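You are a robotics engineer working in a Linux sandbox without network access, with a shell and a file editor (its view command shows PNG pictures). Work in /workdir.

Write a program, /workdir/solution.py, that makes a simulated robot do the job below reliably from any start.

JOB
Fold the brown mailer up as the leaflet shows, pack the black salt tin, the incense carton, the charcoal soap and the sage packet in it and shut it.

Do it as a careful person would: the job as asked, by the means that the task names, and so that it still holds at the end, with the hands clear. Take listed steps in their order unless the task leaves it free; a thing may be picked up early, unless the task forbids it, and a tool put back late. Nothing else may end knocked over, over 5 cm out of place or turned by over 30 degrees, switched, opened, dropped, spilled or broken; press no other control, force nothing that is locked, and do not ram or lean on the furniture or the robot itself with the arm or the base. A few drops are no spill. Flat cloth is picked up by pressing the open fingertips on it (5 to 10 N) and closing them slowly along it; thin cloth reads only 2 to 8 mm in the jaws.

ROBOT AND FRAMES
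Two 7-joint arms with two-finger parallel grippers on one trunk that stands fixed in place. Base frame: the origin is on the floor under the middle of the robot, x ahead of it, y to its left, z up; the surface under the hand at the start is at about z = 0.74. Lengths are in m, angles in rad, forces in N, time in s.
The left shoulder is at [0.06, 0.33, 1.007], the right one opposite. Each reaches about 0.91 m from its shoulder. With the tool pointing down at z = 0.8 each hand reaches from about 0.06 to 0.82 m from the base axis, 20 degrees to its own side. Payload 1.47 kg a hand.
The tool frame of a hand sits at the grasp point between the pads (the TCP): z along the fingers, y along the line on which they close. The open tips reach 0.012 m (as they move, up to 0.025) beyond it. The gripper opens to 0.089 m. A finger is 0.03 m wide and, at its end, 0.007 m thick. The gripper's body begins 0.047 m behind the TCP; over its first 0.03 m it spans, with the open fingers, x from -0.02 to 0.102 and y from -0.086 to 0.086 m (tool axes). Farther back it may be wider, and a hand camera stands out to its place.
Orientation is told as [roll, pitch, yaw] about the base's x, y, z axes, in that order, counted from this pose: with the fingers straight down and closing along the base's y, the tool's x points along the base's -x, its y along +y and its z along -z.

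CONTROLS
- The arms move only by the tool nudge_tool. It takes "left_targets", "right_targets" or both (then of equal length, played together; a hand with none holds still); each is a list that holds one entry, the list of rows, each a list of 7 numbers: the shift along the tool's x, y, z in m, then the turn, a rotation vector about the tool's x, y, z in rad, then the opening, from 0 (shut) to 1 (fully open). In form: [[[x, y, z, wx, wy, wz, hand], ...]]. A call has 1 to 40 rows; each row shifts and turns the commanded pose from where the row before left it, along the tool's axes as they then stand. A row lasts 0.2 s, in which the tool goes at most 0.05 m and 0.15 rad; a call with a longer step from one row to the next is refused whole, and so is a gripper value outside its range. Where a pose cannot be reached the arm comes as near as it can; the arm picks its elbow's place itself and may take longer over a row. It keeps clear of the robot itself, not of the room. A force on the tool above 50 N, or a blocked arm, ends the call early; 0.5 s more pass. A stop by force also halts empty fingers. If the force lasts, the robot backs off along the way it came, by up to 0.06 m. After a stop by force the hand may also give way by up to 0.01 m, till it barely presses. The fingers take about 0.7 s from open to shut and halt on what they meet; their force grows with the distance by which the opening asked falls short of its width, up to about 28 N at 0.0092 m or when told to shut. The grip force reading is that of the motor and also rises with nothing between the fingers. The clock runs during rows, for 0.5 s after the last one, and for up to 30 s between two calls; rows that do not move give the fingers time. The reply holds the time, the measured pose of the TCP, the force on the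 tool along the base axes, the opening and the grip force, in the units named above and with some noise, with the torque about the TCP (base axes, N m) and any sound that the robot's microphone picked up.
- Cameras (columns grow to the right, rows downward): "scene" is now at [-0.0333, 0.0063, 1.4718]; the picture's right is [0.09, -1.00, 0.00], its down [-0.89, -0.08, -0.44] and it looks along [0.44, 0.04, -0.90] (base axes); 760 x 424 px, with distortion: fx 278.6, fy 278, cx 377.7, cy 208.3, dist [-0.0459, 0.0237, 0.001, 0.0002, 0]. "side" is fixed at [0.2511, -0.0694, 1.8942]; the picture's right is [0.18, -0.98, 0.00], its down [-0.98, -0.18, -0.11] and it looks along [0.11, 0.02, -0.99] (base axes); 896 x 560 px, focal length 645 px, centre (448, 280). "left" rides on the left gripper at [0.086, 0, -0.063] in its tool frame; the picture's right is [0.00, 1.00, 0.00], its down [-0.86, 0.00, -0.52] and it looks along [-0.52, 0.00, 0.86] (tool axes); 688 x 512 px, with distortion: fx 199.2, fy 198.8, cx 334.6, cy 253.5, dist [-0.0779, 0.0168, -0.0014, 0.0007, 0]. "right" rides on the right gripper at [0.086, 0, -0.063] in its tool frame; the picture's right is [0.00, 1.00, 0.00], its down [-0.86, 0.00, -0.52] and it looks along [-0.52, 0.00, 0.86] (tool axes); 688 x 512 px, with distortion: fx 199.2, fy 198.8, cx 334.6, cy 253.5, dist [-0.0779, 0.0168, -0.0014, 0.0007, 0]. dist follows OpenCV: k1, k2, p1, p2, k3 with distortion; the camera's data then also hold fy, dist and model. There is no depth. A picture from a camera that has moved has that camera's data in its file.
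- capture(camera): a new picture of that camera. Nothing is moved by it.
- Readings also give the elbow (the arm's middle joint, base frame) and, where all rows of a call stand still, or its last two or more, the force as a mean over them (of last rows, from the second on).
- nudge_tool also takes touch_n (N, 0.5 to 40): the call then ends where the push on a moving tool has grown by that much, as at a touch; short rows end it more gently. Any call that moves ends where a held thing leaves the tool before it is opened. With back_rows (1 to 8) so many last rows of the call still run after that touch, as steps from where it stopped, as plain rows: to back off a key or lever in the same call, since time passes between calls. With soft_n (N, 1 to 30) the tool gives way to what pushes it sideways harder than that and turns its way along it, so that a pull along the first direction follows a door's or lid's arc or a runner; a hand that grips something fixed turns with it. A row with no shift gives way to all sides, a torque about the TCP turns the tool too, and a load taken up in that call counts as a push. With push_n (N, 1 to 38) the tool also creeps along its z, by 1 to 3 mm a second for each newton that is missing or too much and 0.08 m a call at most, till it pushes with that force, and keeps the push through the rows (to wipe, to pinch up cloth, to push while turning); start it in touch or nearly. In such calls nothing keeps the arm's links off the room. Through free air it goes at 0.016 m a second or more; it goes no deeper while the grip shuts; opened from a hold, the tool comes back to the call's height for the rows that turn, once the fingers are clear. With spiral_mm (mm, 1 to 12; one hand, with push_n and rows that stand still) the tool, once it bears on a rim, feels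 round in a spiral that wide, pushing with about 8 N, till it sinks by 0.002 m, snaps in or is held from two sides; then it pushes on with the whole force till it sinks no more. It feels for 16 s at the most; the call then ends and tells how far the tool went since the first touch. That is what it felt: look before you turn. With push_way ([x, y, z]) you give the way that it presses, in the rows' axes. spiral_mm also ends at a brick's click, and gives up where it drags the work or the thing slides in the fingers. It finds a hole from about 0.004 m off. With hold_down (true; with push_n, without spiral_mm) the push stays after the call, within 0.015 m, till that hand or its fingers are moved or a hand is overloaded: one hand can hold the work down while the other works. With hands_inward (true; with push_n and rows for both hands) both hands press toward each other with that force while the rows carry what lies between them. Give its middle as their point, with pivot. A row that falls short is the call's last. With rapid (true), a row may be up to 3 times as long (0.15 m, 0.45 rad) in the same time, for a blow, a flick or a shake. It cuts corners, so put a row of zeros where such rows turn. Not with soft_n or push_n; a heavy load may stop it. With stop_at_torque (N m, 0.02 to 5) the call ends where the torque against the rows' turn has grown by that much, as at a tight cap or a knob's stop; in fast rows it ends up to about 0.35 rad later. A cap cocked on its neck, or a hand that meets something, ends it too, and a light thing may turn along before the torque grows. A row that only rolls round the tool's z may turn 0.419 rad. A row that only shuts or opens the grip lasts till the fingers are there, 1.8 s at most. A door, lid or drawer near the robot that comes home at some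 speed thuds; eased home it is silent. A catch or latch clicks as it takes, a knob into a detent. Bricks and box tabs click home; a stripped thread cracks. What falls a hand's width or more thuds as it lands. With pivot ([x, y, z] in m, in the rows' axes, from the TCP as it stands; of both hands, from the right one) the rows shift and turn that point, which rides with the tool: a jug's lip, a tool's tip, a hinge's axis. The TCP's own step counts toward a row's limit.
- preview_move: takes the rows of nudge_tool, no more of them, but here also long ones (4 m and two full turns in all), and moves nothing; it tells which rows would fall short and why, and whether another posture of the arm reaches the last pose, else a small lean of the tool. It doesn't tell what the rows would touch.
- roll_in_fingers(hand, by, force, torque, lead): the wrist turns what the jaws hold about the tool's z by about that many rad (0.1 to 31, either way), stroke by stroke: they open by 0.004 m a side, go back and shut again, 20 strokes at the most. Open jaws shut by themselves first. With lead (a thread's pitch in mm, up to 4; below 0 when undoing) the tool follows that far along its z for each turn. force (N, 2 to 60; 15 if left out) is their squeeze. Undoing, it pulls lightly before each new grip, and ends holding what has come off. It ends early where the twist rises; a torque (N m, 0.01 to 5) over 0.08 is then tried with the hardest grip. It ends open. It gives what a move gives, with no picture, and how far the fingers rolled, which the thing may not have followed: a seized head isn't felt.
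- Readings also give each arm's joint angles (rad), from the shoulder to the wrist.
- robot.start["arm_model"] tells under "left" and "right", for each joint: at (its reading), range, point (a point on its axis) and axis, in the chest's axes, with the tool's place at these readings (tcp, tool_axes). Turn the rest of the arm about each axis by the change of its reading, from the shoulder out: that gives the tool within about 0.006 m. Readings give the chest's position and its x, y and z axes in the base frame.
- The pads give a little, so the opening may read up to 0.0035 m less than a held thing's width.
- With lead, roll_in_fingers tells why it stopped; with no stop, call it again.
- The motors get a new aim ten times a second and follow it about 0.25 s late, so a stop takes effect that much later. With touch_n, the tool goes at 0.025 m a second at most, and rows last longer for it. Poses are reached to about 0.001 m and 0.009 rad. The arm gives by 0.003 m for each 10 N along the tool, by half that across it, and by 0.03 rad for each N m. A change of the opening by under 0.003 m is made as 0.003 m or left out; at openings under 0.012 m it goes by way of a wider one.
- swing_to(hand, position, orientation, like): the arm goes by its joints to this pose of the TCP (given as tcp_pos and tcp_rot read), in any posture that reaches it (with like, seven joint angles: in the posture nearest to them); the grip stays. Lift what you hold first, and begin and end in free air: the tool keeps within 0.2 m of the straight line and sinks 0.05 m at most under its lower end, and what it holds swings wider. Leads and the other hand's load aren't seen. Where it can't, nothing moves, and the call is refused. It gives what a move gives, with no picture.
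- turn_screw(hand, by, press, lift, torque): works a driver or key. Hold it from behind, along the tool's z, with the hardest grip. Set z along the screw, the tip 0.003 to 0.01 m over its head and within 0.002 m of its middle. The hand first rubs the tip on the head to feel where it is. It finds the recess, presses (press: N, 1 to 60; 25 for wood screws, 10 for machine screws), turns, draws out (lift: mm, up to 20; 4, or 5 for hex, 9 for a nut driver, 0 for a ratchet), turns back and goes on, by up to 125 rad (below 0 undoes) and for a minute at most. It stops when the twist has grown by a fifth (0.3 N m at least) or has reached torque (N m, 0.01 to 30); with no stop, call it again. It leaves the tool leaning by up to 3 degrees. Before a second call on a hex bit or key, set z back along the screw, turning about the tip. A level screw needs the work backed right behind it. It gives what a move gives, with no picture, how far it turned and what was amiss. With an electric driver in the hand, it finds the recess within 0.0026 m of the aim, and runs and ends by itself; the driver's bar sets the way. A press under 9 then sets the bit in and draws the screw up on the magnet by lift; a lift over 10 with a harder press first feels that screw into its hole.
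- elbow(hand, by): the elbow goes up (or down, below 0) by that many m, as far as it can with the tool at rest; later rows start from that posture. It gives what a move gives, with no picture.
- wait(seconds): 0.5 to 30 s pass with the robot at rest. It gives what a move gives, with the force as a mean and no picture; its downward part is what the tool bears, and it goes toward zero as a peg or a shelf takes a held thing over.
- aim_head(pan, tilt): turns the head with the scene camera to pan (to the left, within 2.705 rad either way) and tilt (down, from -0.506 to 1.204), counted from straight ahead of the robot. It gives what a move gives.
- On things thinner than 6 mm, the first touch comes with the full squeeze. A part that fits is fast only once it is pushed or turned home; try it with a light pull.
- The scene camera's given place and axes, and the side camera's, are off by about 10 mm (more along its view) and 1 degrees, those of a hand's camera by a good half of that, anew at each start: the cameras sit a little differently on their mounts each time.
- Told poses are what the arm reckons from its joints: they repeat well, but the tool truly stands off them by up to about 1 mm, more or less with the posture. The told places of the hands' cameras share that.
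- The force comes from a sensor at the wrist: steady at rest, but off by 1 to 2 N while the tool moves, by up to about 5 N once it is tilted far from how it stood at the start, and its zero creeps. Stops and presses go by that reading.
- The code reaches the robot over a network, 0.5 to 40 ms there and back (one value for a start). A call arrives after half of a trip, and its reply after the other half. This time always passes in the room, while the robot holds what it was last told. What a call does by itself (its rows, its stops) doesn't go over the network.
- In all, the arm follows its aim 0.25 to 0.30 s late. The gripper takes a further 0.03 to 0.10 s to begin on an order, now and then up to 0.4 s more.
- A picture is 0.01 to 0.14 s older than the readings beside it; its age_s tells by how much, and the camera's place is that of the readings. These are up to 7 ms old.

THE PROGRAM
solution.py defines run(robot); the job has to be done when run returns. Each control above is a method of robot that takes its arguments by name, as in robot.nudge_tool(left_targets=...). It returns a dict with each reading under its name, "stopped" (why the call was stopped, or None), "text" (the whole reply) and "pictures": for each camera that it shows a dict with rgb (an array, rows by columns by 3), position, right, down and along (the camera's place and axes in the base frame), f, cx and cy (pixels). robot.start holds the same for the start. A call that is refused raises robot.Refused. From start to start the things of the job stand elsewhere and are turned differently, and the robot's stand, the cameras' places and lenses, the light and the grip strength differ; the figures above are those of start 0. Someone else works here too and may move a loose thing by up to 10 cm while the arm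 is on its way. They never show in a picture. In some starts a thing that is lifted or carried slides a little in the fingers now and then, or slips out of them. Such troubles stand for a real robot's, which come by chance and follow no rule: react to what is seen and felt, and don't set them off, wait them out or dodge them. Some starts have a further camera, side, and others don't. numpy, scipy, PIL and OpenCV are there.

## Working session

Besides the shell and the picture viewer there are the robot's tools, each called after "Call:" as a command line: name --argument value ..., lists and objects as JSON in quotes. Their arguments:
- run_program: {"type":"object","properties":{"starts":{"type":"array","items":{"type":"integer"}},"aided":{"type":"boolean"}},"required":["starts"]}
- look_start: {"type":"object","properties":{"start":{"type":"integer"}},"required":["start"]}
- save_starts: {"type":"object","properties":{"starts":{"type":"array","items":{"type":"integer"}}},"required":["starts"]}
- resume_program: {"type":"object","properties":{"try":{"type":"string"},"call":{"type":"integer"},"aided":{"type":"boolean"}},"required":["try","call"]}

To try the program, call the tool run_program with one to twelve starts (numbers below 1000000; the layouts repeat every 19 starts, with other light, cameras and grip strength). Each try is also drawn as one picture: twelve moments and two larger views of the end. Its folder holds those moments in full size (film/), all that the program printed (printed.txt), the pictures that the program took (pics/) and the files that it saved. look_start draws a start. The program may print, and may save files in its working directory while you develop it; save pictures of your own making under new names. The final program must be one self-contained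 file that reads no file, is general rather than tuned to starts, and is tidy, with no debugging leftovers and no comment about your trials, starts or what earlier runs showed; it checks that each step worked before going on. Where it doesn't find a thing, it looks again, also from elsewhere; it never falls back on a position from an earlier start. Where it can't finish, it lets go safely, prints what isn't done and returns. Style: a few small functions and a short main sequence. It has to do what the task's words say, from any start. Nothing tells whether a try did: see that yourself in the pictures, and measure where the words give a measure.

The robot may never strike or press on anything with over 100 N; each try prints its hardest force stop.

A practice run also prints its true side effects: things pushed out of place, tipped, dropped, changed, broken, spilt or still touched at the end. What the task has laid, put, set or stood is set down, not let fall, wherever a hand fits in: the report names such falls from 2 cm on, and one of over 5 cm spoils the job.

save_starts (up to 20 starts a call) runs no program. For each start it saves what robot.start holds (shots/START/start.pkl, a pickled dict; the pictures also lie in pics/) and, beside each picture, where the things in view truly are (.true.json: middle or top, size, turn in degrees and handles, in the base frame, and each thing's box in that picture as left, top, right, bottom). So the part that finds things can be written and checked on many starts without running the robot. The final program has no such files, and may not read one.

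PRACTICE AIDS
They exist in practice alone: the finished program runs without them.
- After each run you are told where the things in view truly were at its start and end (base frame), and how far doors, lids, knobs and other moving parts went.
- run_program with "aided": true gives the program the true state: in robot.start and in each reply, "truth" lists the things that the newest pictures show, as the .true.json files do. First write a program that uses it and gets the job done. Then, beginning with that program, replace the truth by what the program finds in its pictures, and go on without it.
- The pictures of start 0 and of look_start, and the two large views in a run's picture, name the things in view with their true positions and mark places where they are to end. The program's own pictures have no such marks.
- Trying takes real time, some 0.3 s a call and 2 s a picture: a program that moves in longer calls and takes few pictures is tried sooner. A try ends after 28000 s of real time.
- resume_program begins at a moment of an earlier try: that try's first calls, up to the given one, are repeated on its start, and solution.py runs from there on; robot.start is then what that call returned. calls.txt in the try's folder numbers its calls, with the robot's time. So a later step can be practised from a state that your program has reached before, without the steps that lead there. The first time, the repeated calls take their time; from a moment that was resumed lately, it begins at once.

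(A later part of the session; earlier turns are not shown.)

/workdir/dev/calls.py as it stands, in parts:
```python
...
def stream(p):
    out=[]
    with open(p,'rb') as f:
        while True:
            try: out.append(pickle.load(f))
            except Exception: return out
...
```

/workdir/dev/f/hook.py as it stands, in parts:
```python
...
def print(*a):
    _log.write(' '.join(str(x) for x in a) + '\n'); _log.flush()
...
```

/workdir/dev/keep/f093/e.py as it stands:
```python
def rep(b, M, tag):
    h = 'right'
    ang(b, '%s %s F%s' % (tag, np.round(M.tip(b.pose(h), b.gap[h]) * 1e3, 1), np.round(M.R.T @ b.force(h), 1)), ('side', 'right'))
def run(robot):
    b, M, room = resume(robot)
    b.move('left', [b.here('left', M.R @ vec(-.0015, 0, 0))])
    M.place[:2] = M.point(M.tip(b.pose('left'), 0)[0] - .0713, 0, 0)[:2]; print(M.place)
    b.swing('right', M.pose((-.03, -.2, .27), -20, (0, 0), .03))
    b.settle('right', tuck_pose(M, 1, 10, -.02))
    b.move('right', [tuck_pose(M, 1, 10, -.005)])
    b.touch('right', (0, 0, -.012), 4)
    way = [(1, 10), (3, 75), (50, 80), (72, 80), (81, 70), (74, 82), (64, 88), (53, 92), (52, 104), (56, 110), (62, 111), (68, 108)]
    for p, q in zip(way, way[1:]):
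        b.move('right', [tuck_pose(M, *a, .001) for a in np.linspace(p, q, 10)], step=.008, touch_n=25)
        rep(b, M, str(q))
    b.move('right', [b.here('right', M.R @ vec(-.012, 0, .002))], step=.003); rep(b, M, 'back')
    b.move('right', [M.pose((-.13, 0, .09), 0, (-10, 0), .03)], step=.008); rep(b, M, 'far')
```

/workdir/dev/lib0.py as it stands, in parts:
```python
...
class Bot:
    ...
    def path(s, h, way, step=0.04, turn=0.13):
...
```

```bash
cd /workdir; cat dev/f/pack.py dev/f/shut.py dev/f/main.py
```

```text
GRIP = .011         # height of the fingertips over the foot of a thing that they hold
CARRY = .043        # and over the table while they carry it


class Slipped(Exception):
    """The thing has left the fingers."""


def grip_pose(good, place, z, gap):
    return Frame(place).pose((-good.ahead, 0, z), 0, (good.lean, 0), gap)


def cramped(M, room, points):
    """By how much these points of a hand come too near the walls, the leaflet or the mailer's upright parts."""
    mailer = edges(M.place, M.angles)[0]
    near = cKDTree(mailer * (mailer[:, 2:] > TABLE + .01)).query(points)[0].min()
    return max(0, .025 - room.free(points).min()) + max(0, .03 - near)


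def best_grip(b, M, room, good, hand, spots=()):
    """The thing's place with the yaw at which the hand is freest, there and at any further spots."""
    others = [placed(along(g.outline, .01)[0], g.place) for g in room.others(good)] or [(0, 0)]

    def fault(yaw):
        total = .005 * abs((SIDE[hand] * yaw + 140) % 360 - 180) / 180
        for spot in (good.place, *spots):
            p, R, gap = grip_pose(good, (*spot[:2], yaw + b.arm[hand].swept(good.place, spot)), GRIP, min(good.width + .03, FULL))
            tips = p + vec(*[(x, y, .02) for x in (-.015, 0, .015) for y in (-gap / 2 - .006, gap / 2 + .006)]) @ R.T
            total += cramped(M, room, np.vstack([tips, p + BODY @ R.T])) + max(0, .015 - apart(tips, np.vstack(others)).min())
            total += b.arm[hand].solve(p, R)[1]
        return total

    return vec(*good.place[:2], min(good.place[2] + np.arange(0, 360, 20 if good.round else 180), key=fault))


def hover(b, M, room, good, hand, spots):
    """Bring the open hand right over a thing, wherever it lies now; returns the place of the grip."""
    for _ in range(6):
        place = best_grip(b, M, room, good, hand, spots)
        b.rise(hand, TABLE + .21)
        b.swing(hand, grip_pose(good, place, .2, FULL))
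        views = [b.view(hand)]
        b.move(hand, [grip_pose(good, place, .09, FULL)], touch_n=10)
        good.place = room.find(good, views + [b.view(hand)], place) or room.seek(good, survey(b, .05))
        turn = 0 if good.round else (good.place[2] - place[2] + 90) % 180 - 90
        if np.hypot(*np.subtract(good.place, place)[:2]) < .015 and abs(turn) < 12:
            return vec(*good.place[:2], place[2] + turn)
    raise Stuck(f'the {good.name} is out of reach')


def pick(b, M, room, good, hand, spots=()):
    """Grip a thing gently; returns the place of the grip."""
    wide = min(good.width + .03, FULL)
    for _ in range(5):
        place = hover(b, M, room, good, hand, spots)
        b.move(hand, [grip_pose(good, place, .04, wide)])
        if b.move(hand, [grip_pose(good, place, GRIP, wide)], touch_n=6):
            continue
        b.move(hand, [b.here(hand, gap=good.width + .004)])
        for squeeze in (.003, .006):
            b.move(hand, [b.here(hand, gap=good.width - squeeze)] * 6)
            if b.now[hand + '_gripper_force'] > (12 if good.round else 3):
                break
        if b.holds(hand) and abs(b.now[hand + '_opening'] - good.width) < .005:
            b.carrying = hand
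            return place
        b.move(hand, [b.here(hand, gap=wide)] * 3)
    raise Stuck(f'the {good.name} could not be picked up')


def carry(b, good, hand, way, **options):
    """Move with a thing in the fingers, and keep track of where it is."""
    (b.move if options else b.travel)(hand, way, **{'step': .02, **options})
    p, R = b.pose(hand)
    good.place = (*(p - R[:, 0] * good.ahead)[:2], np.degrees(np.arctan2(-R[0, 1], R[1, 1])))
    if not b.holds(hand):
        b.carrying = None
        raise Slipped


def set_down(b, good, hand, place, floor=0.):
    """Lower a held thing till it stands, let go and rise; False if it is caught too high up to be let go."""
    carry(b, good, hand, [grip_pose(good, place, floor + CARRY, b.gap[hand])], touch_n=8)
    carry(b, good, hand, [grip_pose(good, place, floor + GRIP - .001, b.gap[hand])], step=.002, touch_n=4)
    if Frame(place).tip(b.pose(hand), good.width)[2] > floor + GRIP + HIGH + .004:
        return False
    b.carrying = None
    b.move(hand, [b.here(hand, gap=good.width + .005)] * 4)
    b.move(hand, [grip_pose(good, place, z, good.width + .005) for z in (.035, .09)], step=.01)
    return True


def park(b, M, room, good, busy):
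    """Put a thing that lies in the way aside."""
    hand, spot = parking(room, good, busy)
    place = pick(b, M, room, good, hand, [spot])
    spot = (*spot, place[2] + b.arm[hand].swept(place, spot))
    with suppress(Slipped):
        carry(b, good, hand, [grip_pose(good, p, CARRY, b.gap[hand]) for p in (place, spot)])
        if not set_down(b, good, hand, spot):
            raise Stuck(f'the {good.name} could not be put aside')
        return
    hover(b, M, room, good, hand, ())


def bring(b, M, room, good, hand, place):
    """Carry a thing low over the table and round the lid to the side of the box, turn it square and lift it over the wall."""
    s, gap = SIDE[hand], b.gap[hand]
    gate = M.pose((-.025, s * .255, CARRY + .005), s * 30, (good.lean, 0), gap)
    first, last = grip_pose(good, place, CARRY, gap), vec(*M.spot((-.025, s * .255))[:2])

    def route(via):
        return [first] + [grip_pose(good, (*p[:2], place[2] + b.arm[hand].swept(place, p)), CARRY, gap) for p in (via, last)]

    def fault(via):
        body = np.vstack([p + BODY @ R.T for (p, R, _), in b.steps({hand: route(via)}, .02, .13)])
        return cramped(M, room, body) + .02 * apart([place[:2], last], [via]).sum()

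    carry(b, good, hand, route(min([last] + [M.spot((u, s * v)) for u in (.03, .07, .12, .2) for v in (.26, .29, .32)], key=fault)))
    b.swing(hand, gate)
    carry(b, good, hand, [b.here(hand)])
    carry(b, good, hand, [M.pose((-.03, s * .16, .09), s * 15, (good.lean, 0), gap), M.pose((-.025, s * .08, .09), 0, (good.lean, 0), gap),
                          grip_pose(good, M.spot(good.spot), .09, gap)])


def put_in(b, M, good, hand):
    """From over the box, set a thing down on its spot."""
    for _ in range(3):
        M.look()
        carry(b, good, hand, [grip_pose(good, M.spot(good.spot), .09, b.gap[hand])])
        if set_down(b, good, hand, M.spot(good.spot), BOARD):
            return
        carry(b, good, hand, [b.here(hand, (0, 0, .04))])
    raise Stuck(f'the {good.name} does not go into the box')


def spread(b, hand, M):
    """Push the carton and the soap apart by opening the fingers between them, to make room for the tin."""
    def at(z, gap):
        return M.pose((.013, 0, z), 0, (-12.5, 0), gap)

    b.move(hand, [at(.05, 0)] * 4)
    if not b.move(hand, [at(.0145, 0)], touch_n=6):
        b.move(hand, [at(.0145, gap) for gap in np.linspace(.004, .056, 14).repeat(2)])
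    b.move(hand, [at(.09, b.gap[hand])], step=.01)


def fell_inside(b, M, room, good, hand):
    """After a slip: whether the thing has come down in the box."""
    b.rise(hand, TABLE + .16)
    seen = room.find(good, M.look()[::-SIDE[hand]], good.place)
    return M.covers(seen) if seen else M.covers(good.place, .02)


def pack(b, M, room, good):
    """Put a thing on its spot in the box."""
    for _ in range(5):
        hand = 'left' if good.place[1] > M.place[1] else 'right'
        place, inside = pick(b, M, room, good, hand), True
        try:
            bring(b, M, room, good, hand, place)
            put_in(b, M, good, hand)
            if 'soap' in good.name:
                spread(b, hand, M)
            b.move(hand, [b.here(hand, M.R @ vec(-.025, 0, .025))])
        except Slipped:
            inside = fell_inside(b, M, room, good, hand)
        home(b, hand, M, SIDE[hand] * 40)
        if inside:
            good.place = None
            return
    raise Stuck(f'the {good.name} could not be packed')


def hold_wall(b, hand, M):
    def at(z):
        return M.pose((-.03, SIDE[hand] * .09, z), SIDE[hand] * 5, (-8, 0))

    home(b, hand, M, SIDE[hand] * 40)
    b.move(hand, [at(.12)])
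    b.settle(hand, at(.08))
    b.hold_down(hand, 35)
    M.look()


def fold_wing(b, hand, M):
    """Push a wing of the upright lid round so far that it springs back to about square."""
    s, last = SIDE[hand], 145

    def at(deg, z=.122):
        a, r = np.radians(deg), np.interp(deg, (0, 60), (.045, .042))
        give = np.interp(deg, (-30, 0, 30, 90, 150), (0, .008, .008, 0, -.007))
        return M.pose((.0563 - give - r * np.sin(a), s * (.082 + r * np.cos(a)), z), OUT[hand], (np.interp(deg, (20, 130), (0, -18)), s * 45))

    hold_wall(b, OTHER[hand], M)
    b.swing(hand, at(-40, .22))
    b.settle(hand, at(-40))
    b.move(hand, [at(t) for t in np.arange(-40, 45, 8)], step=.012)
    b.move(hand, [at(t) for t in [*np.linspace(45, last, 14), *[last] * 12, *np.linspace(last, 45, 10)]], step=.012, touch_n=16)
    b.move(hand, [at(45), at(45, .2)])
    for hand in HANDS:
        home(b, hand, M)


def tuck_pose(M, lid, tuck, press=.0015):
    """The pose that holds the lid and its tuck flap at these angles: on the flap's edge at first, then on its face."""
    def on_flap(down, out):
        a, c = np.radians(lid), np.radians(lid + tuck)
        return vec(.0563 - .1095 * np.sin(a) - down * np.sin(c) + out * np.cos(c), .0647 + .1095 * np.cos(a) + down * np.cos(c) + out * np.sin(c))

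    lean = np.interp(lid + tuck, (100, 150), (0, -10))
    if lid + tuck <= 90:
        u, z = on_flap(.056, .0015) + (.0017, -press)
    else:
        u, z = on_flap(.04, .0015 - press) + .0143 * vec(-np.cos(np.radians(lean)), np.sin(np.radians(lean)))
    return M.pose((u, 0, z), 0, (lean, 0), .03)


def back_stop(b, M):
    """Set the left fingertips against the back of the box, so that it can't be pushed away; returns their way out."""
    def at(u, v, z):
        return M.pose((u, v, z), 175, (30, 22))

    b.swing('left', at(.09, .22, .15))
    b.move('left', [at(.095, .17, .05)])
    b.settle('left', at(.09, 0, .035))
    b.move('left', [at(.0695, 0, .035)], step=.01)
    return [at(.09, 0, .035), at(.095, .17, .05), at(.09, .22, .15)]


def tuck_in(b, M):
    """Crease the tuck flap and the lid, let the lid rise again and lead the flap's tip in behind the front wall."""
    lid, tuck = M.angles['lid'], min(M.angles['tuck'], 60)
    way = [(1, 10), (3, 75), (50, 80), (72, 80)] if lid < 20 else [(lid, tuck), (76, 62)]
    way += [(81, 70), (74, 82), (64, 88), (52, 92), (51, 104), (56, 110), (62, 111), (68, 108)]
    b.swing('right', M.pose((-.03, -.2, .27), -20, (0, 0), .03))
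    M.look()
    M.place = M.spot((M.tip(b.pose('left'), 0)[0] - .0713, 0))
    b.move('right', [M.pose((-.03, -.1, .27), 0, (0, 0), .03), tuck_pose(M, *way[0], -.03)])
    b.settle('right', tuck_pose(M, *way[0], -.02))
    b.move('right', [tuck_pose(M, *way[0])], touch_n=4)
    b.move('right', [tuck_pose(M, *angles) for p, q in zip(way, way[1:]) for angles in np.linspace(p, q, 10)], step=.008, touch_n=25)
    b.move('right', [b.here('right', M.R @ vec(-.035, 0, .006))], step=.004)


def press_lid(b, M):
    b.move('right', [M.pose((-.03, 0, .16), 0, (0, 0), .03)])
    b.move('right', [M.pose((-.035, 0, z), 0, (0, 0), .03) for z in (.1, .061)], touch_n=12)
    b.robot.wait(seconds=3)


def shut(b, M):
    """Wings in, tuck flap in, lid down."""
    for hand in HANDS:
        fold(b, hand, M, fold_wing, hand + ' wing', 89, 78)
    way_out, tucked, lid = back_stop(b, M), False, 0
    for _ in range(7):
        step, lid, tuck = (press_lid, 90, 90) if tucked else (tuck_in, 68, 103)
        step(b, M)
        home(b, 'right', M, -40, over=.17)
        M.angles['tuck'] = tuck
        lid, tuck = M.measure('lid', lid), M.measure('tuck', tuck)
        tucked = lid > 56 and tuck > 75
        if tucked and lid > 84:
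            break
    b.move('left', way_out)
    home(b, 'left', M)
    if not tucked or lid <= 84:
        raise Stuck('the lid does not stay shut')


def get_ready(b):
    """Find the mailer, the room round it and the things; slide the mailer to where it can be folded."""
    views = survey(b)
    M = Mailer(b, calibrate(b, views))
    room = Room(views, M.place)
    for hand in HANDS:
        b.arm[hand].wide = DESK[1] / 2 + SIDE[hand] * room.desk[1] - .155
    for good in room.goods:
        good.place = room.find(good, views) or room.seek(good, survey(b, .05))
    first, later = work_places(room)
    make_room(b, M, room, first, later)
    M.place = calibrate(b, survey(b))
    return M, room, later


def let_go(b, hand):
    """Set down what the hand carries, open it a little and lift it clear."""
    if b.carrying == hand:
        b.touch(hand, (0, 0, -.1), 4)
        b.carrying = None
    b.move(hand, [b.here(hand, gap=min(FULL, b.now[hand + '_opening'] + .008))] * 3)
    b.touch(hand, (0, 0, .1), 10)


def run(robot):
    b, left_to_do = Hands(robot), ['fold the mailer', *(f'pack the {good.name}' for good in goods()), 'shut the mailer']
    try:
        M, room, place = get_ready(b)
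        fold_up(b, M, place)
        left_to_do.pop(0)
        for good in room.goods:
            pack(b, M, room, good)
            left_to_do.pop(0)
        shut(b, M)
    except (Stuck, robot.Refused) as why:
        for hand in HANDS:
            with suppress(Stuck, robot.Refused):
                let_go(b, hand)
        print(f'Stopped: {why}. Not done: {", ".join(left_to_do)}.')
```

```bash
cd /workdir; cat dev/f/see.py; cat dev/f/hook.py; cat dev/f/e.py
```

```text
TABLE = .74         # height of the table top
BOARD = .003        # thickness of the mailer's board


def mirrored(half):
    return half + [(u, -v) for u, v in half[::-1]]


# The blank, laid flat: for each panel the one it hangs on, a point and the direction of that crease, and its outline.
PANELS = {
    'floor': (None, None, None, mirrored([(-.0563, .0932), (.0563, .0932)])),
    'front': ('floor', (-.0563, 0), (0, 1), mirrored([(-.111, .003), (-.1195, .01), (-.1195, .0898), (-.0563, .0898)])),
    'back': ('floor', (.0563, 0), (0, -1), mirrored([(.0563, .0898), (.1195, .0898)])),
    'lid': ('back', (.1195, 0), (0, -1), mirrored([(.1195, .082), (.229, .082)])),
    'tuck': ('lid', (.229, 0), (0, -1), mirrored([(.229, .077), (.269, .077), (.28, .072), (.2855, .061)]))}
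for side, s in SIDE.items():
    for name, parent, outline in (
            ('wall', 'floor', [(-.058, .0932), (-.058, .1564), (.058, .1564), (.058, .0932)]),
            ('rim', side + ' wall', [(-.054, .1564), (-.054, .1631), (.054, .1631), (.054, .1564)]),
            ('lining', side + ' rim', [(-.054, .1631), (-.0505, .225), (.0505, .225), (.054, .1631)]),
            ('front ear', 'front', [(-.1163, .0898), (-.1163, .12), (-.1, .1423), (-.06, .1423), (-.06, .0898)]),
            ('back ear', 'back', [(.06, .0898), (.06, .1423), (.1, .1423), (.1163, .12), (.1163, .0898)]),
            ('wing', 'lid', [(.1215, .082), (.127, .101), (.137, .114), (.153, .127), (.169, .136), (.204, .136), (.2215, .082)])):
        PANELS[f'{side} {name}'] = (parent, (0, s * outline[0][1]), (s, 0), [(u, s * v) for u, v in outline[::s]])


def along(outline, step):
    """Points along a clockwise outline, and the outward direction at each."""
    points, outward = [], []
    for a, b in zip(np.array(outline), np.roll(outline, -1, 0)):
        n = int(max(1, np.linalg.norm(b - a) / step))
        points += [(*(a + (b - a) * (i + .5) / n), 0) for i in range(n)]
        outward += [vec(a[1] - b[1], b[0] - a[0], 0) / np.linalg.norm(b - a)] * n
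    return np.array(points), np.array(outward)


EDGES = {name: along(panel[3], .005) for name, panel in PANELS.items()}


def panels(place, angles):
    """Axes and origin of each panel, with the floor at place (x, y, yaw) and the creases folded by these angles."""
    out = {'floor': (rot('z', place[2]), vec(*place[:2], TABLE + BOARD / 2))}
    for name, (parent, point, axis, _) in list(PANELS.items())[1:]:
        (R, t), Q, point = out[parent], turned(np.radians(angles.get(name, 0)) * vec(*axis, 0)), vec(*point, 0)
        out[name] = R @ Q, t + R @ (point - Q @ point)
    return out


def edges(place, angles):
    """Points on all panels' edges, with the outward direction and the panel's normal at each."""
    parts = [(EDGES[n][0] @ R.T + t, EDGES[n][1] @ R.T, np.tile(R[:, 2], (len(EDGES[n][0]), 1))) for n, (R, t) in panels(place, angles).items()]
    return [np.vstack(p) for p in zip(*parts)]


class View:
    """A picture from a hand's camera. Its mounting error (shift and turn) is shared by all its views."""

    def __init__(self, picture, mount):
        self.mount, self.position = mount, np.array(picture['position'])
        self.axes = np.array([picture[k] for k in ('right', 'down', 'along')])
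        self.focal, self.centre = vec(picture['f'], picture.get('fy', picture['f'])), vec(picture['cx'], picture['cy'])
        self.dist = picture.get('dist', [0] * 5)
        self.rgb = cv2.GaussianBlur(picture['rgb'].astype(np.float32), (0, 0), .6)
        red, _, blue = cv2.split(self.rgb)
        self.brown, self.shade = (red - blue) / (red + blue + 40), np.log(self.rgb + 20)
        table = self.sample(self.shade, self.project(np.mgrid[.3:.7:20j, -.5:.5:50j, TABLE:1].T.reshape(1, -1, 3)))[0]
        table = table[table[:, 1] > 4.5]
        if len(table):
            self.shade -= np.median(table[np.argsort(table[:, 0] - table[:, 2])[:len(table) // 2 + 1]], 0)

    def project(self, points):
        X = ((points - self.position) @ self.axes.T - self.mount[:3]) @ turned(self.mount[3:])
        x, y = (X[..., i] / np.maximum(X[..., 2], .01) for i in (0, 1))
        (k1, k2, p1, p2, k3), r = self.dist, x * x + y * y
        bent = np.stack([x * k + 2 * p1 * x * y + p2 * (r + 2 * x * x), y * k + p1 * (r + 2 * y * y) + 2 * p2 * x * y], -1)
        return np.clip(bent * self.focal + self.centre, -2000, 2000)

    def sample(self, image, pixels):
        """The image's values at these pixels; NaN beyond its border."""
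        grid = pixels.reshape(-1, pixels.shape[-2], 2).astype(np.float32)
        out = cv2.remap(image, grid, None, cv2.INTER_LINEAR, borderValue=[np.nan] * 4)
        return out.reshape(pixels.shape[:-1] + image.shape[2:])

    def across(self, points, outward, normal):
        """Pixels of edge points, and the outward direction across the edge in the picture."""
        at = self.project(points)
        run = self.project(points + np.cross(normal, outward) * 1e-4) - at
        way = run[..., ::-1] * (1, -1) / (np.linalg.norm(run, axis=-1, keepdims=True) + 1e-12)
        return at, way * np.sign(((self.project(points + outward * 1e-4) - at) * way).sum(-1, keepdims=True))

    def cover(self, points):
        """The part of the picture that the panels with these edge points fill."""
        cover = np.zeros_like(self.brown)
        for part in np.split(self.project(points), np.cumsum([len(e[0]) for e in EDGES.values()])[:-1]):
            cv2.fillConvexPoly(cover, cv2.convexHull(np.round(part * 16).astype(np.int32)), 1, shift=4)
        return cover

    def outline(self, place, angles, span):
        """Match the mailer's outline with the brown in the picture: which edge points, on which face, lie where."""
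        points, outward, normal = edges(place, angles)
        at, way = self.across(points, outward, normal)
        face = np.sign(((self.project(points + normal * 1e-4) - at) * way).sum(1, keepdims=True)) * BOARD / 2
        at, steps = self.project(points + normal * face), np.arange(-span - 1.5, span + 1.6, .5)
        line = at[:, None] + way[:, None] * steps[:, None]
        brown = self.sample(self.brown, line)
        fall = np.nan_to_num(brown[:, :-4] - brown[:, 4:])
        best = fall[:, 1:-1].argmax(1) + 1
        a, b, c = (fall[np.arange(len(at)), best + i] for i in (-1, 0, 1))
        offset = steps[best + 2] + .25 * (c - a) / np.maximum(2 * b - a - c, 1e-6)
        good = (b > .06) & (b >= np.maximum(a, c)) & (self.sample(self.cover(points), line)[:, steps >= 2].max(1) == 0)
        return good, face[good], (at + way * offset[:, None])[good], way[good]

    @cached_property
    def grain(self):
        """Direction (doubled) and strength of the edges on and round the brown parts of the picture."""
        down, right = np.gradient(self.shade, axis=(0, 1))
        slope, near = right + 1j * down, cv2.dilate((self.brown > .15).astype(np.uint8), np.ones((3, 3)))
        edge = (slope ** 2).sum(-1) / ((np.abs(slope) ** 2).sum(-1) + .1 ** 2) * near
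        return np.dstack([edge.real, edge.imag]).astype(np.float32)

    @cached_property
    def board(self):
        """Above 0 where the picture shows board, below where it doesn't; 0 on the black fingers and the hand below them."""
        return np.clip((self.brown - .14) / .05, -.5, 1) * (self.rgb.max(-1) > 50) * (np.arange(len(self.rgb)) < 400)[:, None]

    def panel_score(self, frames, name):
        """How well the picture shows those of a panel's free edges that no other panel hides."""
        (R, t), (flat, outward), (hinge, axis) = frames[name], EDGES[name], PANELS[name][1:3]
        points, outward = flat @ R.T + t, outward @ R.T
        seen = np.abs((flat[:, :2] - hinge) @ axis[::-1]) > .012
        for other, (Q, origin) in frames.items():
            p, eye = (points - origin) @ Q, (self.position - origin) @ Q
            k = p[:, 2:] / (p[:, 2:] - eye[2] + 1e-12)
            seen &= (k[:, 0] < .01) | (k[:, 0] > 1) | ((((p + (eye - p) * k)[:, None] - EDGES[other][0]) * EDGES[other][1]).sum(-1).max(1) > 0)
        at, way = self.across(points, outward, R[:, 2])
        length = np.linalg.norm(self.project(points + np.cross(R[:, 2], outward) * .005) - at, axis=1)
        grain = np.nan_to_num(self.sample(self.grain, at[:, None] + way[:, None] * np.arange(-2, 3)[:, None])) @ (1, 1j)
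        return (((grain * (way @ (1, -1j))[:, None] ** 2).real.max(1) - .25) * np.minimum(length, 5))[seen].sum()


def fit_mailer(views, place, angles, loose=(), mounts=(), spans=(10, 5, 3, 2)):
    """Bring the model's outline onto the pictures, freeing the place, the loose angles and the given camera mounts.

    Returns how many points of the outline fit, and the place."""
    angles, count = dict(angles), len(loose)
    first = np.r_[place, [angles[n] for n in loose], np.ravel(mounts)]
    scale = np.r_[.03, .03, 15, [.8] * count, [.02, .02, .02, .04, .04, .04] * len(mounts)]

    def misses(x, matches, slack):
        state = first + x * scale
        angles.update(zip(loose, state[3:]))
        for mount, value in zip(mounts, state[3 + count:].reshape(-1, 6)):
            mount[:] = value
        points, _, normal = edges(state[:3], angles)
        miss = np.concatenate([((v.project(points[good] + normal[good] * face) - at) * way).sum(1)
                               for v, (good, face, at, way) in zip(views, matches)])
        return np.r_[x, np.sign(miss) * slack * np.sqrt(np.log1p((miss / slack) ** 2))]

    x = np.zeros(len(first))
    for span in spans:
        matches = [v.outline((first + x * scale)[:3], angles, span) for v in views]
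        x = least_squares(misses, x, args=(matches, span / 4), max_nfev=10).x
        miss = misses(x, matches, span)[len(x):]
    return (np.abs(miss) < 1).sum(), (first + x * scale)[:3]


def crease_angle(views, place, angles, name, expected):
    """The angle of a crease at which the panels that hang on it match the pictures best; in doubt the expected."""
    def hanging(top):
        return [top] + [low for n, panel in PANELS.items() if panel[0] == top for low in hanging(n)]

    def score(angle):
        frames = panels(place, {**angles, name: angle})
        area = sum((view.cover(edges(place, {**angles, name: angle})[0]) * view.board).sum() for view in views)
        return sum(view.panel_score(frames, n) for view in views for n in hanging(name)) + area / 30 + 20 * (angle >= expected - 9)

    best = max(range(expected + 9, -10, -3), key=score)
    return best if best < expected - 9 else expected


def search_mailer(views, angles, place, spread):
    """Rough place of the mailer within this spread (x, y, yaw): where brown lies inside its edges and none outside."""
    points, outward, _ = (part[::7] for part in edges((0, 0, 0), angles))
    for step in (vec(.02, .02, 8), vec(.005, .005, 2)):
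        xs, ys, yaws = (np.arange(c - h, c + h + d / 2, d) for c, h, d in zip(place, spread, step))
        shifts, best = np.stack(np.meshgrid(xs, ys, [0]), -1).reshape(-1, 1, 3), -np.inf
        probes = np.vstack([points - outward * step[0] * .8, points + outward * step[0] * .8])
        for yaw in yaws:
            brown = np.array([v.sample(v.brown, v.project(probes @ rot('z', yaw).T + shifts)) for v in views])
            score = np.nan_to_num(np.clip(brown / .1 - 1, 0, 1), nan=.5).sum(0) @ np.repeat([1, -.6], len(points))
            if score.max() > best:
                best, place = score.max(), vec(*shifts[score.argmax(), 0, :2], yaw)
        spread = step
    return place

import json, time, pickle, sys
np.set_printoptions(suppress=True, precision=3, linewidth=200)
_log = open('log.txt', 'w'); _shots = open('shots.pk', 'wb'); _calls = open('calls.pk', 'wb')
def print(*a):
    _log.write(' '.join(str(x) for x in a) + '\n'); _log.flush()
TH, STATE = {}, {'n': 0, 'shots': 0, 'step': ''}
def _who():
    f, out = sys._getframe(2), []
    while f and f.f_code.co_name != 'run':
        if f.f_code.co_name[0] not in '_<' and f.f_code.co_name not in ('go', 'move', 'view', 'look', 'call', 'fold', 'fold_up', 'get_ready', 'measure'): out.append(f.f_code.co_name)
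        f = f.f_back
    return '/'.join(out[::-1][-3:])
def _name(n): return {'front wall': 'front', 'back wall': 'back', 'tuck flap': 'tuck'}.get(n, n).replace('outer wall', 'wall').replace('wall top', 'rim').replace('inner wall', 'lining').replace('lid wing', 'wing')
class Loud:
    def __init__(self, robot): self.robot, self.start, self.Refused = robot, robot.start, robot.Refused
    def __getattr__(self, name):
        def call(**k):
            STATE['n'] += 1
            r = getattr(self.robot, name)(**k)
            if name == 'capture':
                p = dict(r['pictures'][k['camera']]); rgb = p.pop('rgb'); T = {t['name']: t for t in r.get('truth') or []}; TH.update(T); STATE.setdefault('fresh', {}).update(T)
                pickle.dump(dict(tag=_who(), hand=k['camera'], pic=p, png=cv2.imencode('.png', rgb)[1], truth=r.get('truth'), n=STATE['n'], now=STATE.get('now'),
                                 mount=STATE['b'].mount.get(k['camera'], np.zeros(6)).copy()), _shots); _shots.flush(); STATE['shots'] += 1
            elif 'chest axes' in r['text']:
                STATE['now'] = {k: v for k, v in r.items() if k.startswith(('left', 'right', 'time'))}
                pickle.dump(dict(n=STATE['n'], who=_who(), call=name, args=k, **STATE['now']), _calls); _calls.flush()
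                for e in r['text'].split('chest axes')[1].split('\n')[1:]:
                    if not e.startswith(('head pan', 'stops so', 'hardest press')) and 'held thing left' not in e * (not STATE['b'].carrying) and 'changed by as much' not in e and not ('touch_n' in k and 'touch' in e and 'touch' in _who()) and 'push_n' not in k or 'click' in e:
                        print('  #%d %s: %s' % (STATE['n'], _who(), e[:150]))
            return r
        return call
_init = Hands.__init__
def _hands(self, robot):
    STATE['b'] = self; _init(self, Loud(robot))
Hands.__init__ = _hands
_go = Hands.go
def _loud_go(self, *a, **k):
    r = _go(self, *a, **k)
    for h in HANDS:
        if h in a[0] and 'rise' not in _who() and 'settle' not in _who():
            e = 1000 * (self.pose(h)[0] - self.aim[h][0])
            if np.abs(e).max() > 6 and np.abs(self.force(h)).max() < 3: print('  SHORT', STATE['n'], _who(), h, self.pose(h)[0], np.round(e, 1), self.now[h + '_joint angles'])
    return r
Hands.go = _loud_go
def true_state(T):
    A = {_name(n[13:]): t['now'] for n, t in T.items() if 'now' in t}; m = T.get('brown mailer')
    return m and vec(*m['centre'][:2], (m['yaw'] + 270) % 360 - 180), A
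def _short(n): return ''.join(w[0] for w in n.split()) if ' ' in n and n.split()[1] != 'wing' else n[0] + 'g' if ' ' in n else n
CHEAT = False; SIDECAM = True
_look = Mailer.look
def _loud_look(self, *a, **k):
    STATE['fresh'] = {}; before = (self.place.copy(), dict(self.angles)); r = _look(self, *a, **k); n = STATE['n']
    if TH and SIDECAM:
        for cam in ('side', 'scene'):
            if cam in self.b.robot.start['pictures'] or cam == 'scene' and 'brown mailer' not in STATE['fresh']:
                self.b.robot.capture(camera=cam); break
    p, A = true_state(STATE['fresh'])
    pickle.dump(dict(look=n, who=_who(), before=before, args=a, place=self.place.copy(), angles=dict(self.angles), true=(p, A), mount={h: m.copy() for h, m in self.b.mount.items()},
        wide={h: self.b.arm[h].wide for h in HANDS}, room='room' in STATE and (STATE['room'].desk, STATE['room'].stand, [g.place for g in STATE['room'].goods])), _calls); _calls.flush()
    e = None if p is None else (self.place - p + (0, 0, 180)) % (1e9, 1e9, 360) - (0, 0, 180) if 0 else np.r_[(self.place - p)[:2] * 1e3, (self.place[2] - p[2] + 180) % 360 - 180]
    changed = [k for k in sorted(A) if abs(A[k] - SEEN.get(k, 0)) > 2.5]; SEEN.update({k: A[k] for k in changed})
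    print(n, _who(), self.place if e is None else 'e' + str(np.round(e, 1)), ' '.join('%s=%.0f/%.0f' % (_short(k), A[k], self.angles.get(k, 0)) for k in changed))
    for g in STATE['room'].goods if 'room' in STATE else []:
        t = STATE['fresh'].get(g.name)
        if t and g.place is not None and t['centre'][2] > .78: print('    held', g.name, np.round((np.array(t['centre']) - (*g.place[:2], .8285)) * 1e3, 1), t.get('tilt'))
    if CHEAT:
        if e is not None and (np.abs(e[:2]).max() > 2.5 or abs(e[2]) > 1.3): self.place = p; print('    cheat')
        self.angles.update({k: v for k, v in A.items() if k in self.angles or abs(v) > 2})
    return r
Mailer.look = _loud_look
_find = Room.find
def _loud_find(self, good, *a, **k):
    r = _find(self, good, *a, **k); t = TH.get(good.name)
    if t and r is not None:
        print(STATE['n'], 'find', good.name, 'e', np.round(np.r_[(np.array(r[:2]) - t['centre'][:2]) * 1e3, 0 if good.round else (r[2] - t['yaw'] + (0 if 'sage' in good.name else 90)) % 180 - 90], 1))
    else: print(STATE['n'], 'find', good.name, r)
    return r
Room.find = _loud_find
def _noted(name):
    f = globals()[name]
    def _w(*a, **k):
        r = f(*a, **k); b = STATE['b']
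        if name == 'calibrate': p = true_state(TH)[0]; print(STATE['n'], 'calibrate', r, p is not None and np.round((r - p) * (1e3, 1e3, 1), 1), [np.round(m * (1e3, 1e3, 1e3, 57, 57, 57), 1) for m in b.mount.values()])
        if name == 'pick': print(STATE['n'], 'pick', a[3].name, a[4], r, b.now[a[4] + '_opening'], b.now[a[4] + '_gripper_force'])
        if name == 'crease_angle': print(STATE['n'], 'crease', a[3], r)
        if name == 'fell_inside': print(STATE['n'], 'inside', a[3].name, r)
        if name == 'slide': print(STATE['n'], 'slide', a[1], a[2][0], a[2][-1])
        if name == 'pry_once' and not r: print(STATE['n'], 'pry slipped')
        if name == 'work_places': print('work', r, 'desk', a[0].desk, 'stand', a[0].stand)
        return r
    globals()[name] = _w
for _n in ('fell_inside', 'crease_angle', 'calibrate', 'pick', 'slide', 'pry_once', 'work_places'): _noted(_n)
OLD = {}; SEEN = {}
def ang(b, tag='', cams=('side',)):
    STATE['fresh'] = {}
    for c in cams:
        b.robot.capture(camera=c if c in b.robot.start['pictures'] or c in HANDS else 'scene')
    p, A = true_state(STATE['fresh'])
    for w, e in (('back', 1), ('front', -1)):
        for s in HANDS:
            t = STATE['fresh'].get('brown mailer %s %s ear' % (s, w))
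            if t and w not in A and abs(t['axis'][2]) > .01:
                a = np.array(t['axis']) * np.sign(t['axis'][2]); A[w] = np.degrees(np.arctan2(a[2], a[0] * e))
    print(STATE['n'], tag, '' if p is None or np.abs((p - OLD.get(0, 0)) / (1, 1, 1000)).max() < .0015 else OLD.update({0: p}) or p, ' '.join('%s=%.1f' % (_short(k), A[k]) for k in sorted(A) if abs(A[k] - OLD.get(k, 0)) > .5)); OLD.update(A)
    return p, A
def resume(robot):
    b = Hands(robot); S = RESUME; STATE['n'] = S['n']
    for h in HANDS: b.mount[h][:] = S['mount'][h]; b.arm[h].wide = S['wide'][h]
    M = Mailer(b, S['place']); M.angles = dict(S['angles']); room = None
    if S.get('room'):
        room = Room.__new__(Room); room.desk, room.stand = map(np.array, S['room'][:2]); room.front = room.desk[0] - DESK[0] / 2; room.goods = goods(); STATE['room'] = room
        for g, p in zip(room.goods, S['room'][2]): g.place = None if p is None else np.array(p)
    return b, M, room
_rinit = Room.__init__
def _room(self, *a): STATE['room'] = self; _rinit(self, *a)
Room.__init__ = _room
def rep(b, M, tag, h='left'):
    ang(b, '%s %s o%.1f g%.0f F%s r%s' % (tag, np.round(M.tip(b.pose(h), b.gap[h]) * 1e3, 1), b.now[h + '_opening'] * 1e3, b.now[h + '_gripper_force'], np.round(b.force(h), 1),
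        np.round(np.r_[M.tip(b.pose('right'), b.gap['right'])[2] * 1e3, b.force('right')], 1)), ('right', 'left', 'side'))
def roll(b, hand, M):
    at, b.clicks = partial(by_wall, M, hand), 0
    b.swing(hand, at(.135, .18, yaw=40))
    b.settle(hand, at(.135, .06, yaw=40))
    b.move(hand, [at(.08, .075, yaw=30), at(.04, .081, yaw=15), at(.012, .079)], step=.01); rep(b, M, 'up')
    b.move(hand, [at(.003, .079), at(-.004, .078), at(-.011, .073), at(-.017, .063)], step=.002); rep(b, M, 'rim')
    b.move(hand, [at(-.017, .073, gap) for gap in np.linspace(0, .036, 10)], step=.004)
    b.move(hand, [at(-.019, .057, .036, 8, 8), *(at(-.018, .056, gap, 8, 8) for gap in (.031, .026, .021, .021)), at(-.016, .049, .019, 4, 4)], step=.002); rep(b, M, 'bend')
    b.move(hand, [at(-.016, .049, .019, 4, 4), at(-.024, .043, .028), at(-.028, .022, .032), at(-.028, .008, .032)], step=.004); rep(b, M, 'down')
    b.move(hand, [at(.0015 - gap, .02 - .35 * gap, gap) for gap in np.arange(.0285, .014, -.0035)]); rep(b, M, 'close')
def taps(b, hand, M):
    at = partial(by_wall, M, hand)
    for ask in np.arange(.0102, .007, -.0005):
        b.move(hand, [at(-.0034 - gap / 2, .015, gap) for gap in [ask + .0035] * 2 + [ask] * 5]); rep(b, M, 'tap %.1f' % (ask * 1e3))
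    b.move(hand, [at(-.0034 - gap / 2, .015, gap) for gap in (.018, .018, .03, .03)]); rep(b, M, 'open')
    b.rise(hand, TABLE + .11)
    b.settle(hand, at(-.004, .08))
    b.hold_down(hand, 20); rep(b, M, 'pressed')
def run(robot):
    b, M, room = resume(robot)
    draw_upright(b, 'left', M)
    pinch_ears(b, 'right', M)
    b.move('right', [b.here('right')] * 8, push_n=16, hold_down=True); rep(b, M, 'pinched')
    home(b, 'left', M, over=.17)
    roll(b, 'left', M)
    hand = 'left'; at = partial(by_wall, M, hand)
    for failed, first in enumerate((.0102, .0105, .0108, .01, .0104)):
        if failed == 3 and b.holds(OTHER[hand]):
            release(b, OTHER[hand]); rep(b, M, 'released')
        b.move(hand, [at(-.0034 - gap / 2, .015, gap) for ask in np.arange(first, .007, -.0005) for gap in [ask + .0035] * 2 + [ask] * 5]); rep(b, M, 'ladder')
        if b.clicks:
            break
    b.move(hand, [at(-.0034 - gap / 2, .015, gap) for gap in (.018, .018, .03, .03)])
    b.rise(hand, TABLE + .11)
    b.settle(hand, at(-.004, .08))
    b.hold_down(hand, 20); rep(b, M, 'pressed')
    M.angles.update({f'{hand} {part}': 90 for part in ('wall', 'rim', 'lining', 'front ear', 'back ear')}, front=90, back=89)
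    release(b, 'right')
    home(b, 'right', M, over=.17)
    M.look()
    roll(b, 'right', M)
    lock(b, 'right', M); rep(b, M, 'locked')
    for hand in HANDS:
        home(b, hand, M, over=.17)
    M.look(); rep(b, M, 'end')
```

```bash
cd /workdir; ls runs | tail -30; cat dev/calls.py; for r in 099 100 101; do echo == $r; grep -E "up|rim|bend|down|close" runs/${r}_start9/log.txt | cut -c1-170; done
```

```text
082_start4
083_start4
084_start1
084_start14
084_start6
084_start8
085_start14
086_start14
087_start6
088_start11
088_start16
088_start18
088_start2
088_start3
089_start18
090_start18
091_start18
092_start16
093_start16
094_start16
095_start12
095_start5
095_start7
095_start9
096_start9
097_start9
098_start9
099_start9
100_start9
101_start9
import pickle, sys, numpy as np
np.set_printoptions(suppress=True, precision=3, linewidth=220)
src=''.join(open('/workdir/dev/f/%s.py'%f).read() for f in 'core frame see'.split()); exec(src)
def stream(p):
    out=[]
    with open(p,'rb') as f:
        while True:
            try: out.append(pickle.load(f))
            except Exception: return out
def pose(c,h): return np.array(c[h+'_tcp_pos']), Rotation.from_euler('xyz', c[h+'_tcp_rot']).as_matrix() @ DOWN
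if __name__=='__main__':
    run,a,b=sys.argv[1],int(sys.argv[2]),int(sys.argv[3]); hands=sys.argv[4] if len(sys.argv)>4 else 'lr'; M=Frame((0,0,0))
    for c in stream('/workdir/runs/%s/calls.pk'%run):
        if 'look' in c:
            if c['true'][0] is not None: M=Frame(c['true'][0])
            if a<=c['look']<=b: print('  look',c['look'],c['true'][0],{k:round(v) for k,v in c['true'][1].items() if abs(v)>2})
        elif a<=c['n']<=b:
            s='%d %s %s'%(c['n'],c['who'].split('/')[-1],c['call'][:2])
            for h in HANDS:
                if h[0] in hands:
                    g=c[h+'_opening']; s+=' |%s tip%s g%.0f F%s'%(h[0],np.round(M.tip(pose(c,h),g)*1e3,1),g*1e3,np.round(M.R.T@c[h+'_force'],1))
                    if 'j' in hands: s+=' q'+str(np.round(c[h+'_joint angles'],2))
            print(s)
== 099
372 draw_upright e[-0.1 -0.6 -0.1] back=87/87 front=88/88 lbe=82/82 lfe=84/82 ll=12/17 lr=13/8 lw=39/35 tuck=10/9
398 up [ -8.1 104.8  78.3] o0.0 g18 F[-0.4  1.5 -0.4] r[29.6  0.1 -0.4  6. ]  back=87.7 lfe=89.1 ll=14.5 lr=17.2 lw=85.2 lg=-1.4
402 rim [-7.  75.6 65.6] o0.0 g19 F[-0.2  2.9  5.4] r[29.7 -0.3 -2.   6.9]  front=89.4 lbe=90.0 lfe=90.0 ll=19.0 lr=80.8 lw=90.4 rbe=90.5 rfe=90.5
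407 bend [-8.5 86.7 48.6] o19.6 g4 F[0.2 1.3 1.6] r[29.5 -0.1 -1.   6. ]  lbe=89.4 lfe=89.4 ll=51.9 lr=97.5 lw=88.8
411 down [-8.5 81.2  8. ] o31.2 g1 F[ 0.6 -0.8 -0.5] r[29.4  0.2 -0.9  5.8]  back=88.3 ll=62.0 lr=98.2
415 close [-8.8 87.1 13.7] o16.0 g6 F[ 0.1  0.3 -2.2] r[29.3  0.  -1.5  5.5]  ll=100.5 lr=72.6
== 100
372 draw_upright e[-0.1 -0.7 -0. ] back=88/87 front=89/88 lbe=83/82 lfe=84/82 ll=12/17 lr=13/8 lw=40/35 tuck=10/9
397 up [ -8.4 105.   78.6] o0.0 g17 F[0.2 1.3 0. ] r[29.6 -0.2  0.   5.6]  back=88.3 lfe=89.0 ll=15.0 lr=17.9 lw=84.0 lg=-1.4
401 rim [-7.2 76.2 66.8] o0.0 g17 F[-0.8  3.5  6.2] r[29.4  0.1 -2.7  6.4] [ 0.392  0.029 -1.   ] front=89.4 lbe=90.1 lfe=90.1 ll=17.5 lr=78.3 lw=90.4 rbe=90.9 rfe=90.9
406 bend [-6.9 85.1 52.9] o20.0 g2 F[-0.5  0.1  8. ] r[29.3  0.2 -2.   5.6]  lbe=89.5 lfe=89.4 ll=39.9 lr=98.5 lw=88.6
410 down [-7.9 80.9  8.7] o32.1 g1 F[ 0.4 -0.7  0.8] r[29.2 -0.4 -2.1  6.5]  ll=62.7
414 close [-8.2 87.  14.6] o15.3 g6 F[ 0.3  0.1 -2. ] r[28.8  0.6 -1.2  5. ] [ 0.392  0.031 -1.   ] ll=102.3 lr=71.6
  #451 taps/hold_down/touch: heard: click, click
== 101
372 draw_upright e[-0.3 -1.   0.1] back=87/87 front=89/88 lbe=83/82 lfe=84/82 ll=12/17 lr=13/8 lw=38/35 lid=-3/0 tuck=10/9
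399 up [ -8.3 105.6  78.2] o0.0 g19 F[0.2 1.4 0. ] r[26.8 -2.  -1.5 15.9]  back=90.0 front=92.3 lfe=89.4 ll=14.9 lr=17.9 lw=85.0 lg=-1.4
403 rim [-7.4 76.6 67.6] o0.0 g18 F[-1.8  5.6 11. ] r[26.8 -1.3 -1.8 15.6]  lbe=89.9 lfe=90.0 ll=23.9 lr=68.4 lw=90.3
408 bend [-8.1 85.2 64.8] o22.8 g13 F[-13.4   7.5  39. ] r[26.6 -0.6 -1.6 15. ]  back=90.6 ll=15.8 lr=76.8 lw=88.6
412 down [-5.7 84.4 16.1] o40.5 g11 F[-1.3  9.9 20. ] r[26.4 -3.6 -2.2 17. ]  front=91.1 lbe=90.0 ll=34.4 lr=100.2 lw=90.4
416 close [-7.1 85.6 16.1] o40.5 g11 F[ 2.5 -5.8  2. ] r[26.3 -2.5 -0.7 14.4]  lr=99.0
473 up [-5.6 69.4 68.3] o0.0 g18 F[-1.1 -1.6 19.5] r[78.3  0.6 -0.4 -0.9]  back=79.6 front=82.0 lbe=97.4 lfe=87.2 ll=33.7 lr=76.4 rw=11.0 rg=-0.6
477 rim [-5.5 69.6 67.6] o0.0 g18 F[-0.8 -1.2 19.1] r[62.4  0.2 -0.2 -0.8]  back=80.8 front=82.9 lbe=98.1
482 bend [-5.3 68.9 66.9] o0.0 g18 F[-0.8 -1.2 19.3] r[47.9  0.4  0.2 -0.2]  back=82.0 front=84.2 lbe=101.2 lfe=89.4 lr=77.9 rfe=101.8
486 down [-5.3 69.1 66.6] o0.0 g18 F[-0.5 -1.2 18.8] r[ 7.5  0.4 -0.4 -0.9]  back=83.1 rfe=98.9
490 close [-5.3 69.1 66.4] o0.0 g18 F[-1.3 -1.3 20.3] r[14.7  0.3 -0.1 -0.8]  rfe=102.9
```

```bash
cd /workdir; cat > dev/rollstat.py <<'E'
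import sys,glob; sys.argv=sys.argv[:1]
exec(open('/workdir/dev/calls.py').read().split("if __name__")[0])
import os
for r in sorted(glob.glob('/workdir/runs/*')):
    n=int(os.path.basename(r)[:3])
    if n<74 or not os.path.exists(r+'/calls.pk'): continue
    cur=[]
    for c in stream(r+'/calls.pk'):
        if 'look' in c: continue
        w=c['who'].split('/')[-1]
        if w in('roll_in','roll') and c['call']=='nudge_tool':
            h='left' if 'left_targets' in c['args'] else 'right'
            cur.append('%s o%.0f F%.0f'%(h[0],c[h+'_opening']*1e3,np.linalg.norm(c[h+'_force'])))
        elif cur and w not in ('roll_in','roll'):
            if len(cur)>2: print(os.path.basename(r),' | '.join(cur))
            cur=[]
E
dev/py dev/rollstat.py
```

```text
074_start10 l o0 F1 | l o0 F6 | l o36 F2 | l o20 F8 | l o31 F2 | l o15 F1
074_start10 r o0 F1 | r o0 F5 | r o36 F2 | r o21 F10 | r o32 F2 | r o19 F2
076_start0 l o0 F1 | l o0 F6 | l o36 F3 | l o20 F10 | l o32 F2 | l o18 F5
076_start0 r o0 F1 | r o0 F4 | r o36 F1 | r o20 F6 | r o32 F2 | r o18 F4
076_start4 l o0 F1 | l o0 F21 | l o36 F3 | l o20 F3 | l o20 F9 | l o32 F8 | l o14 F3 | l o14 F6
076_start4 r o0 F1 | r o0 F19 | r o36 F3 | r o20 F2 | r o20 F3 | r o32 F3 | r o15 F3
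077_start0 l o0 F1 | l o0 F7 | l o36 F2 | l o20 F2 | l o20 F6 | l o31 F3 | l o14 F3
077_start0 r o0 F1 | r o0 F4 | r o36 F1 | r o20 F6 | r o31 F2 | r o18 F4
077_start4 l o0 F1 | l o0 F6 | l o36 F2 | l o20 F7 | l o32 F2 | l o14 F1 | l o14 F1 | l o14 F1
078_start0 l o0 F1 | l o0 F6 | l o36 F3 | l o19 F2 | l o19 F8 | l o31 F2 | l o17 F4
078_start0 r o0 F2 | r o0 F4 | r o36 F1 | r o20 F11 | r o31 F2 | r o17 F4
078_start4 l o0 F1 | l o0 F6 | l o36 F1 | l o21 F7 | l o31 F2 | l o13 F2
078_start4 r o0 F1 | r o0 F6 | r o36 F2 | r o20 F8 | r o31 F2 | r o10 F4
084_start1 l o0 F1 | l o0 F6 | l o36 F2 | l o20 F8 | l o32 F1 | l o14 F1 | l o15 F2 | l o15 F3
084_start1 r o0 F1 | r o0 F5 | r o36 F2 | r o21 F1 | r o20 F8 | r o31 F2 | r o18 F3
084_start14 l o0 F1 | l o0 F5 | l o36 F2 | l o21 F1 | l o21 F3 | l o31 F2 | l o19 F4
084_start14 r o0 F1 | r o0 F7 | r o36 F3 | r o20 F12 | r o32 F2 | r o15 F2
084_start6 l o0 F1 | l o0 F6 | l o36 F1 | l o20 F9 | l o32 F1 | l o15 F2 | l o15 F2
084_start6 r o0 F1 | r o0 F7 | r o36 F2 | r o20 F2 | r o20 F7 | r o32 F2 | r o16 F5
084_start8 l o0 F1 | l o0 F5 | l o36 F2 | l o20 F6 | l o31 F2 | l o15 F3
084_start8 r o0 F1 | r o0 F6 | r o36 F2 | r o20 F8 | r o32 F3 | r o16 F5
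088_start11 l o0 F2 | l o0 F6 | l o36 F2 | l o20 F2 | l o20 F8 | l o31 F2 | l o15 F2 | l o15 F1
088_start11 r o0 F2 | r o0 F6 | r o36 F3 | r o20 F11 | r o32 F2 | r o19 F3
088_start16 l o0 F2 | l o0 F7 | l o36 F2 | l o20 F2 | l o20 F8 | l o31 F1 | l o14 F1
088_start16 r o0 F1 | r o0 F5 | r o36 F2 | r o20 F8 | r o32 F2 | r o14 F2 | r o15 F5
088_start18 l o0 F1 | l o0 F7 | l o36 F1 | l o18 F1 | l o31 F2 | l o14 F1
088_start2 l o0 F1 | l o0 F6 | l o36 F1 | l o21 F3 | l o20 F3 | l o32 F1 | l o14 F2
088_start2 r o0 F1 | r o0 F6 | r o36 F2 | r o20 F8 | r o31 F3 | r o13 F1 | r o13 F2
088_start3 l o0 F1 | l o0 F7 | l o36 F3 | l o20 F10 | l o32 F2 | l o14 F1
088_start3 r o0 F0 | r o0 F4 | r o36 F2 | r o21 F11 | r o32 F5 | r o20 F2
091_start18 l o0 F1 | l o0 F10 | l o36 F2 | l o20 F5 | l o32 F5 | l o15 F1 | l o15 F1
091_start18 r o0 F1 | r o0 F6 | r o36 F2 | r o20 F8 | r o32 F2 | r o14 F1 | r o14 F1
095_start12 l o0 F1 | l o0 F6 | l o36 F2 | l o20 F13 | l o31 F2 | l o18 F2
095_start5 l o0 F1 | l o0 F6 | l o36 F2 | l o21 F8 | l o31 F2 | l o17 F3
095_start5 r o0 F1 | r o0 F5 | r o36 F3 | r o20 F11 | r o33 F2 | r o19 F2
095_start7 l o0 F1 | l o0 F21 | l o36 F3 | l o20 F9 | l o32 F2 | l o21 F5
095_start9 l o0 F1 | l o0 F9 | l o36 F2 | l o20 F1 | l o20 F3 | l o31 F1 | l o17 F3
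096_start9 l o0 F2 | l o0 F5 | l o36 F2 | l o20 F8 | l o31 F1 | l o18 F3
097_start9 l o0 F1 | l o0 F6 | l o36 F2 | l o21 F8 | l o32 F1 | l o18 F3
098_start9 l o0 F1 | l o0 F5 | l o36 F2 | l o20 F9 | l o32 F0 | l o16 F2
099_start9 l o0 F2 | l o0 F6 | l o36 F2 | l o20 F2 | l o31 F1 | l o16 F2
100_start9 l o0 F1 | l o0 F7 | l o36 F2 | l o20 F8 | l o32 F1 | l o15 F2
101_start9 l o0 F1 | l o0 F12 | l o36 F2 | l o23 F42 | l o40 F22 | l o40 F7
101_start9 r o0 F1 | r o0 F1 | r o36 F1 | r o18 F0 | r o31 F1 | r o14 F1
```

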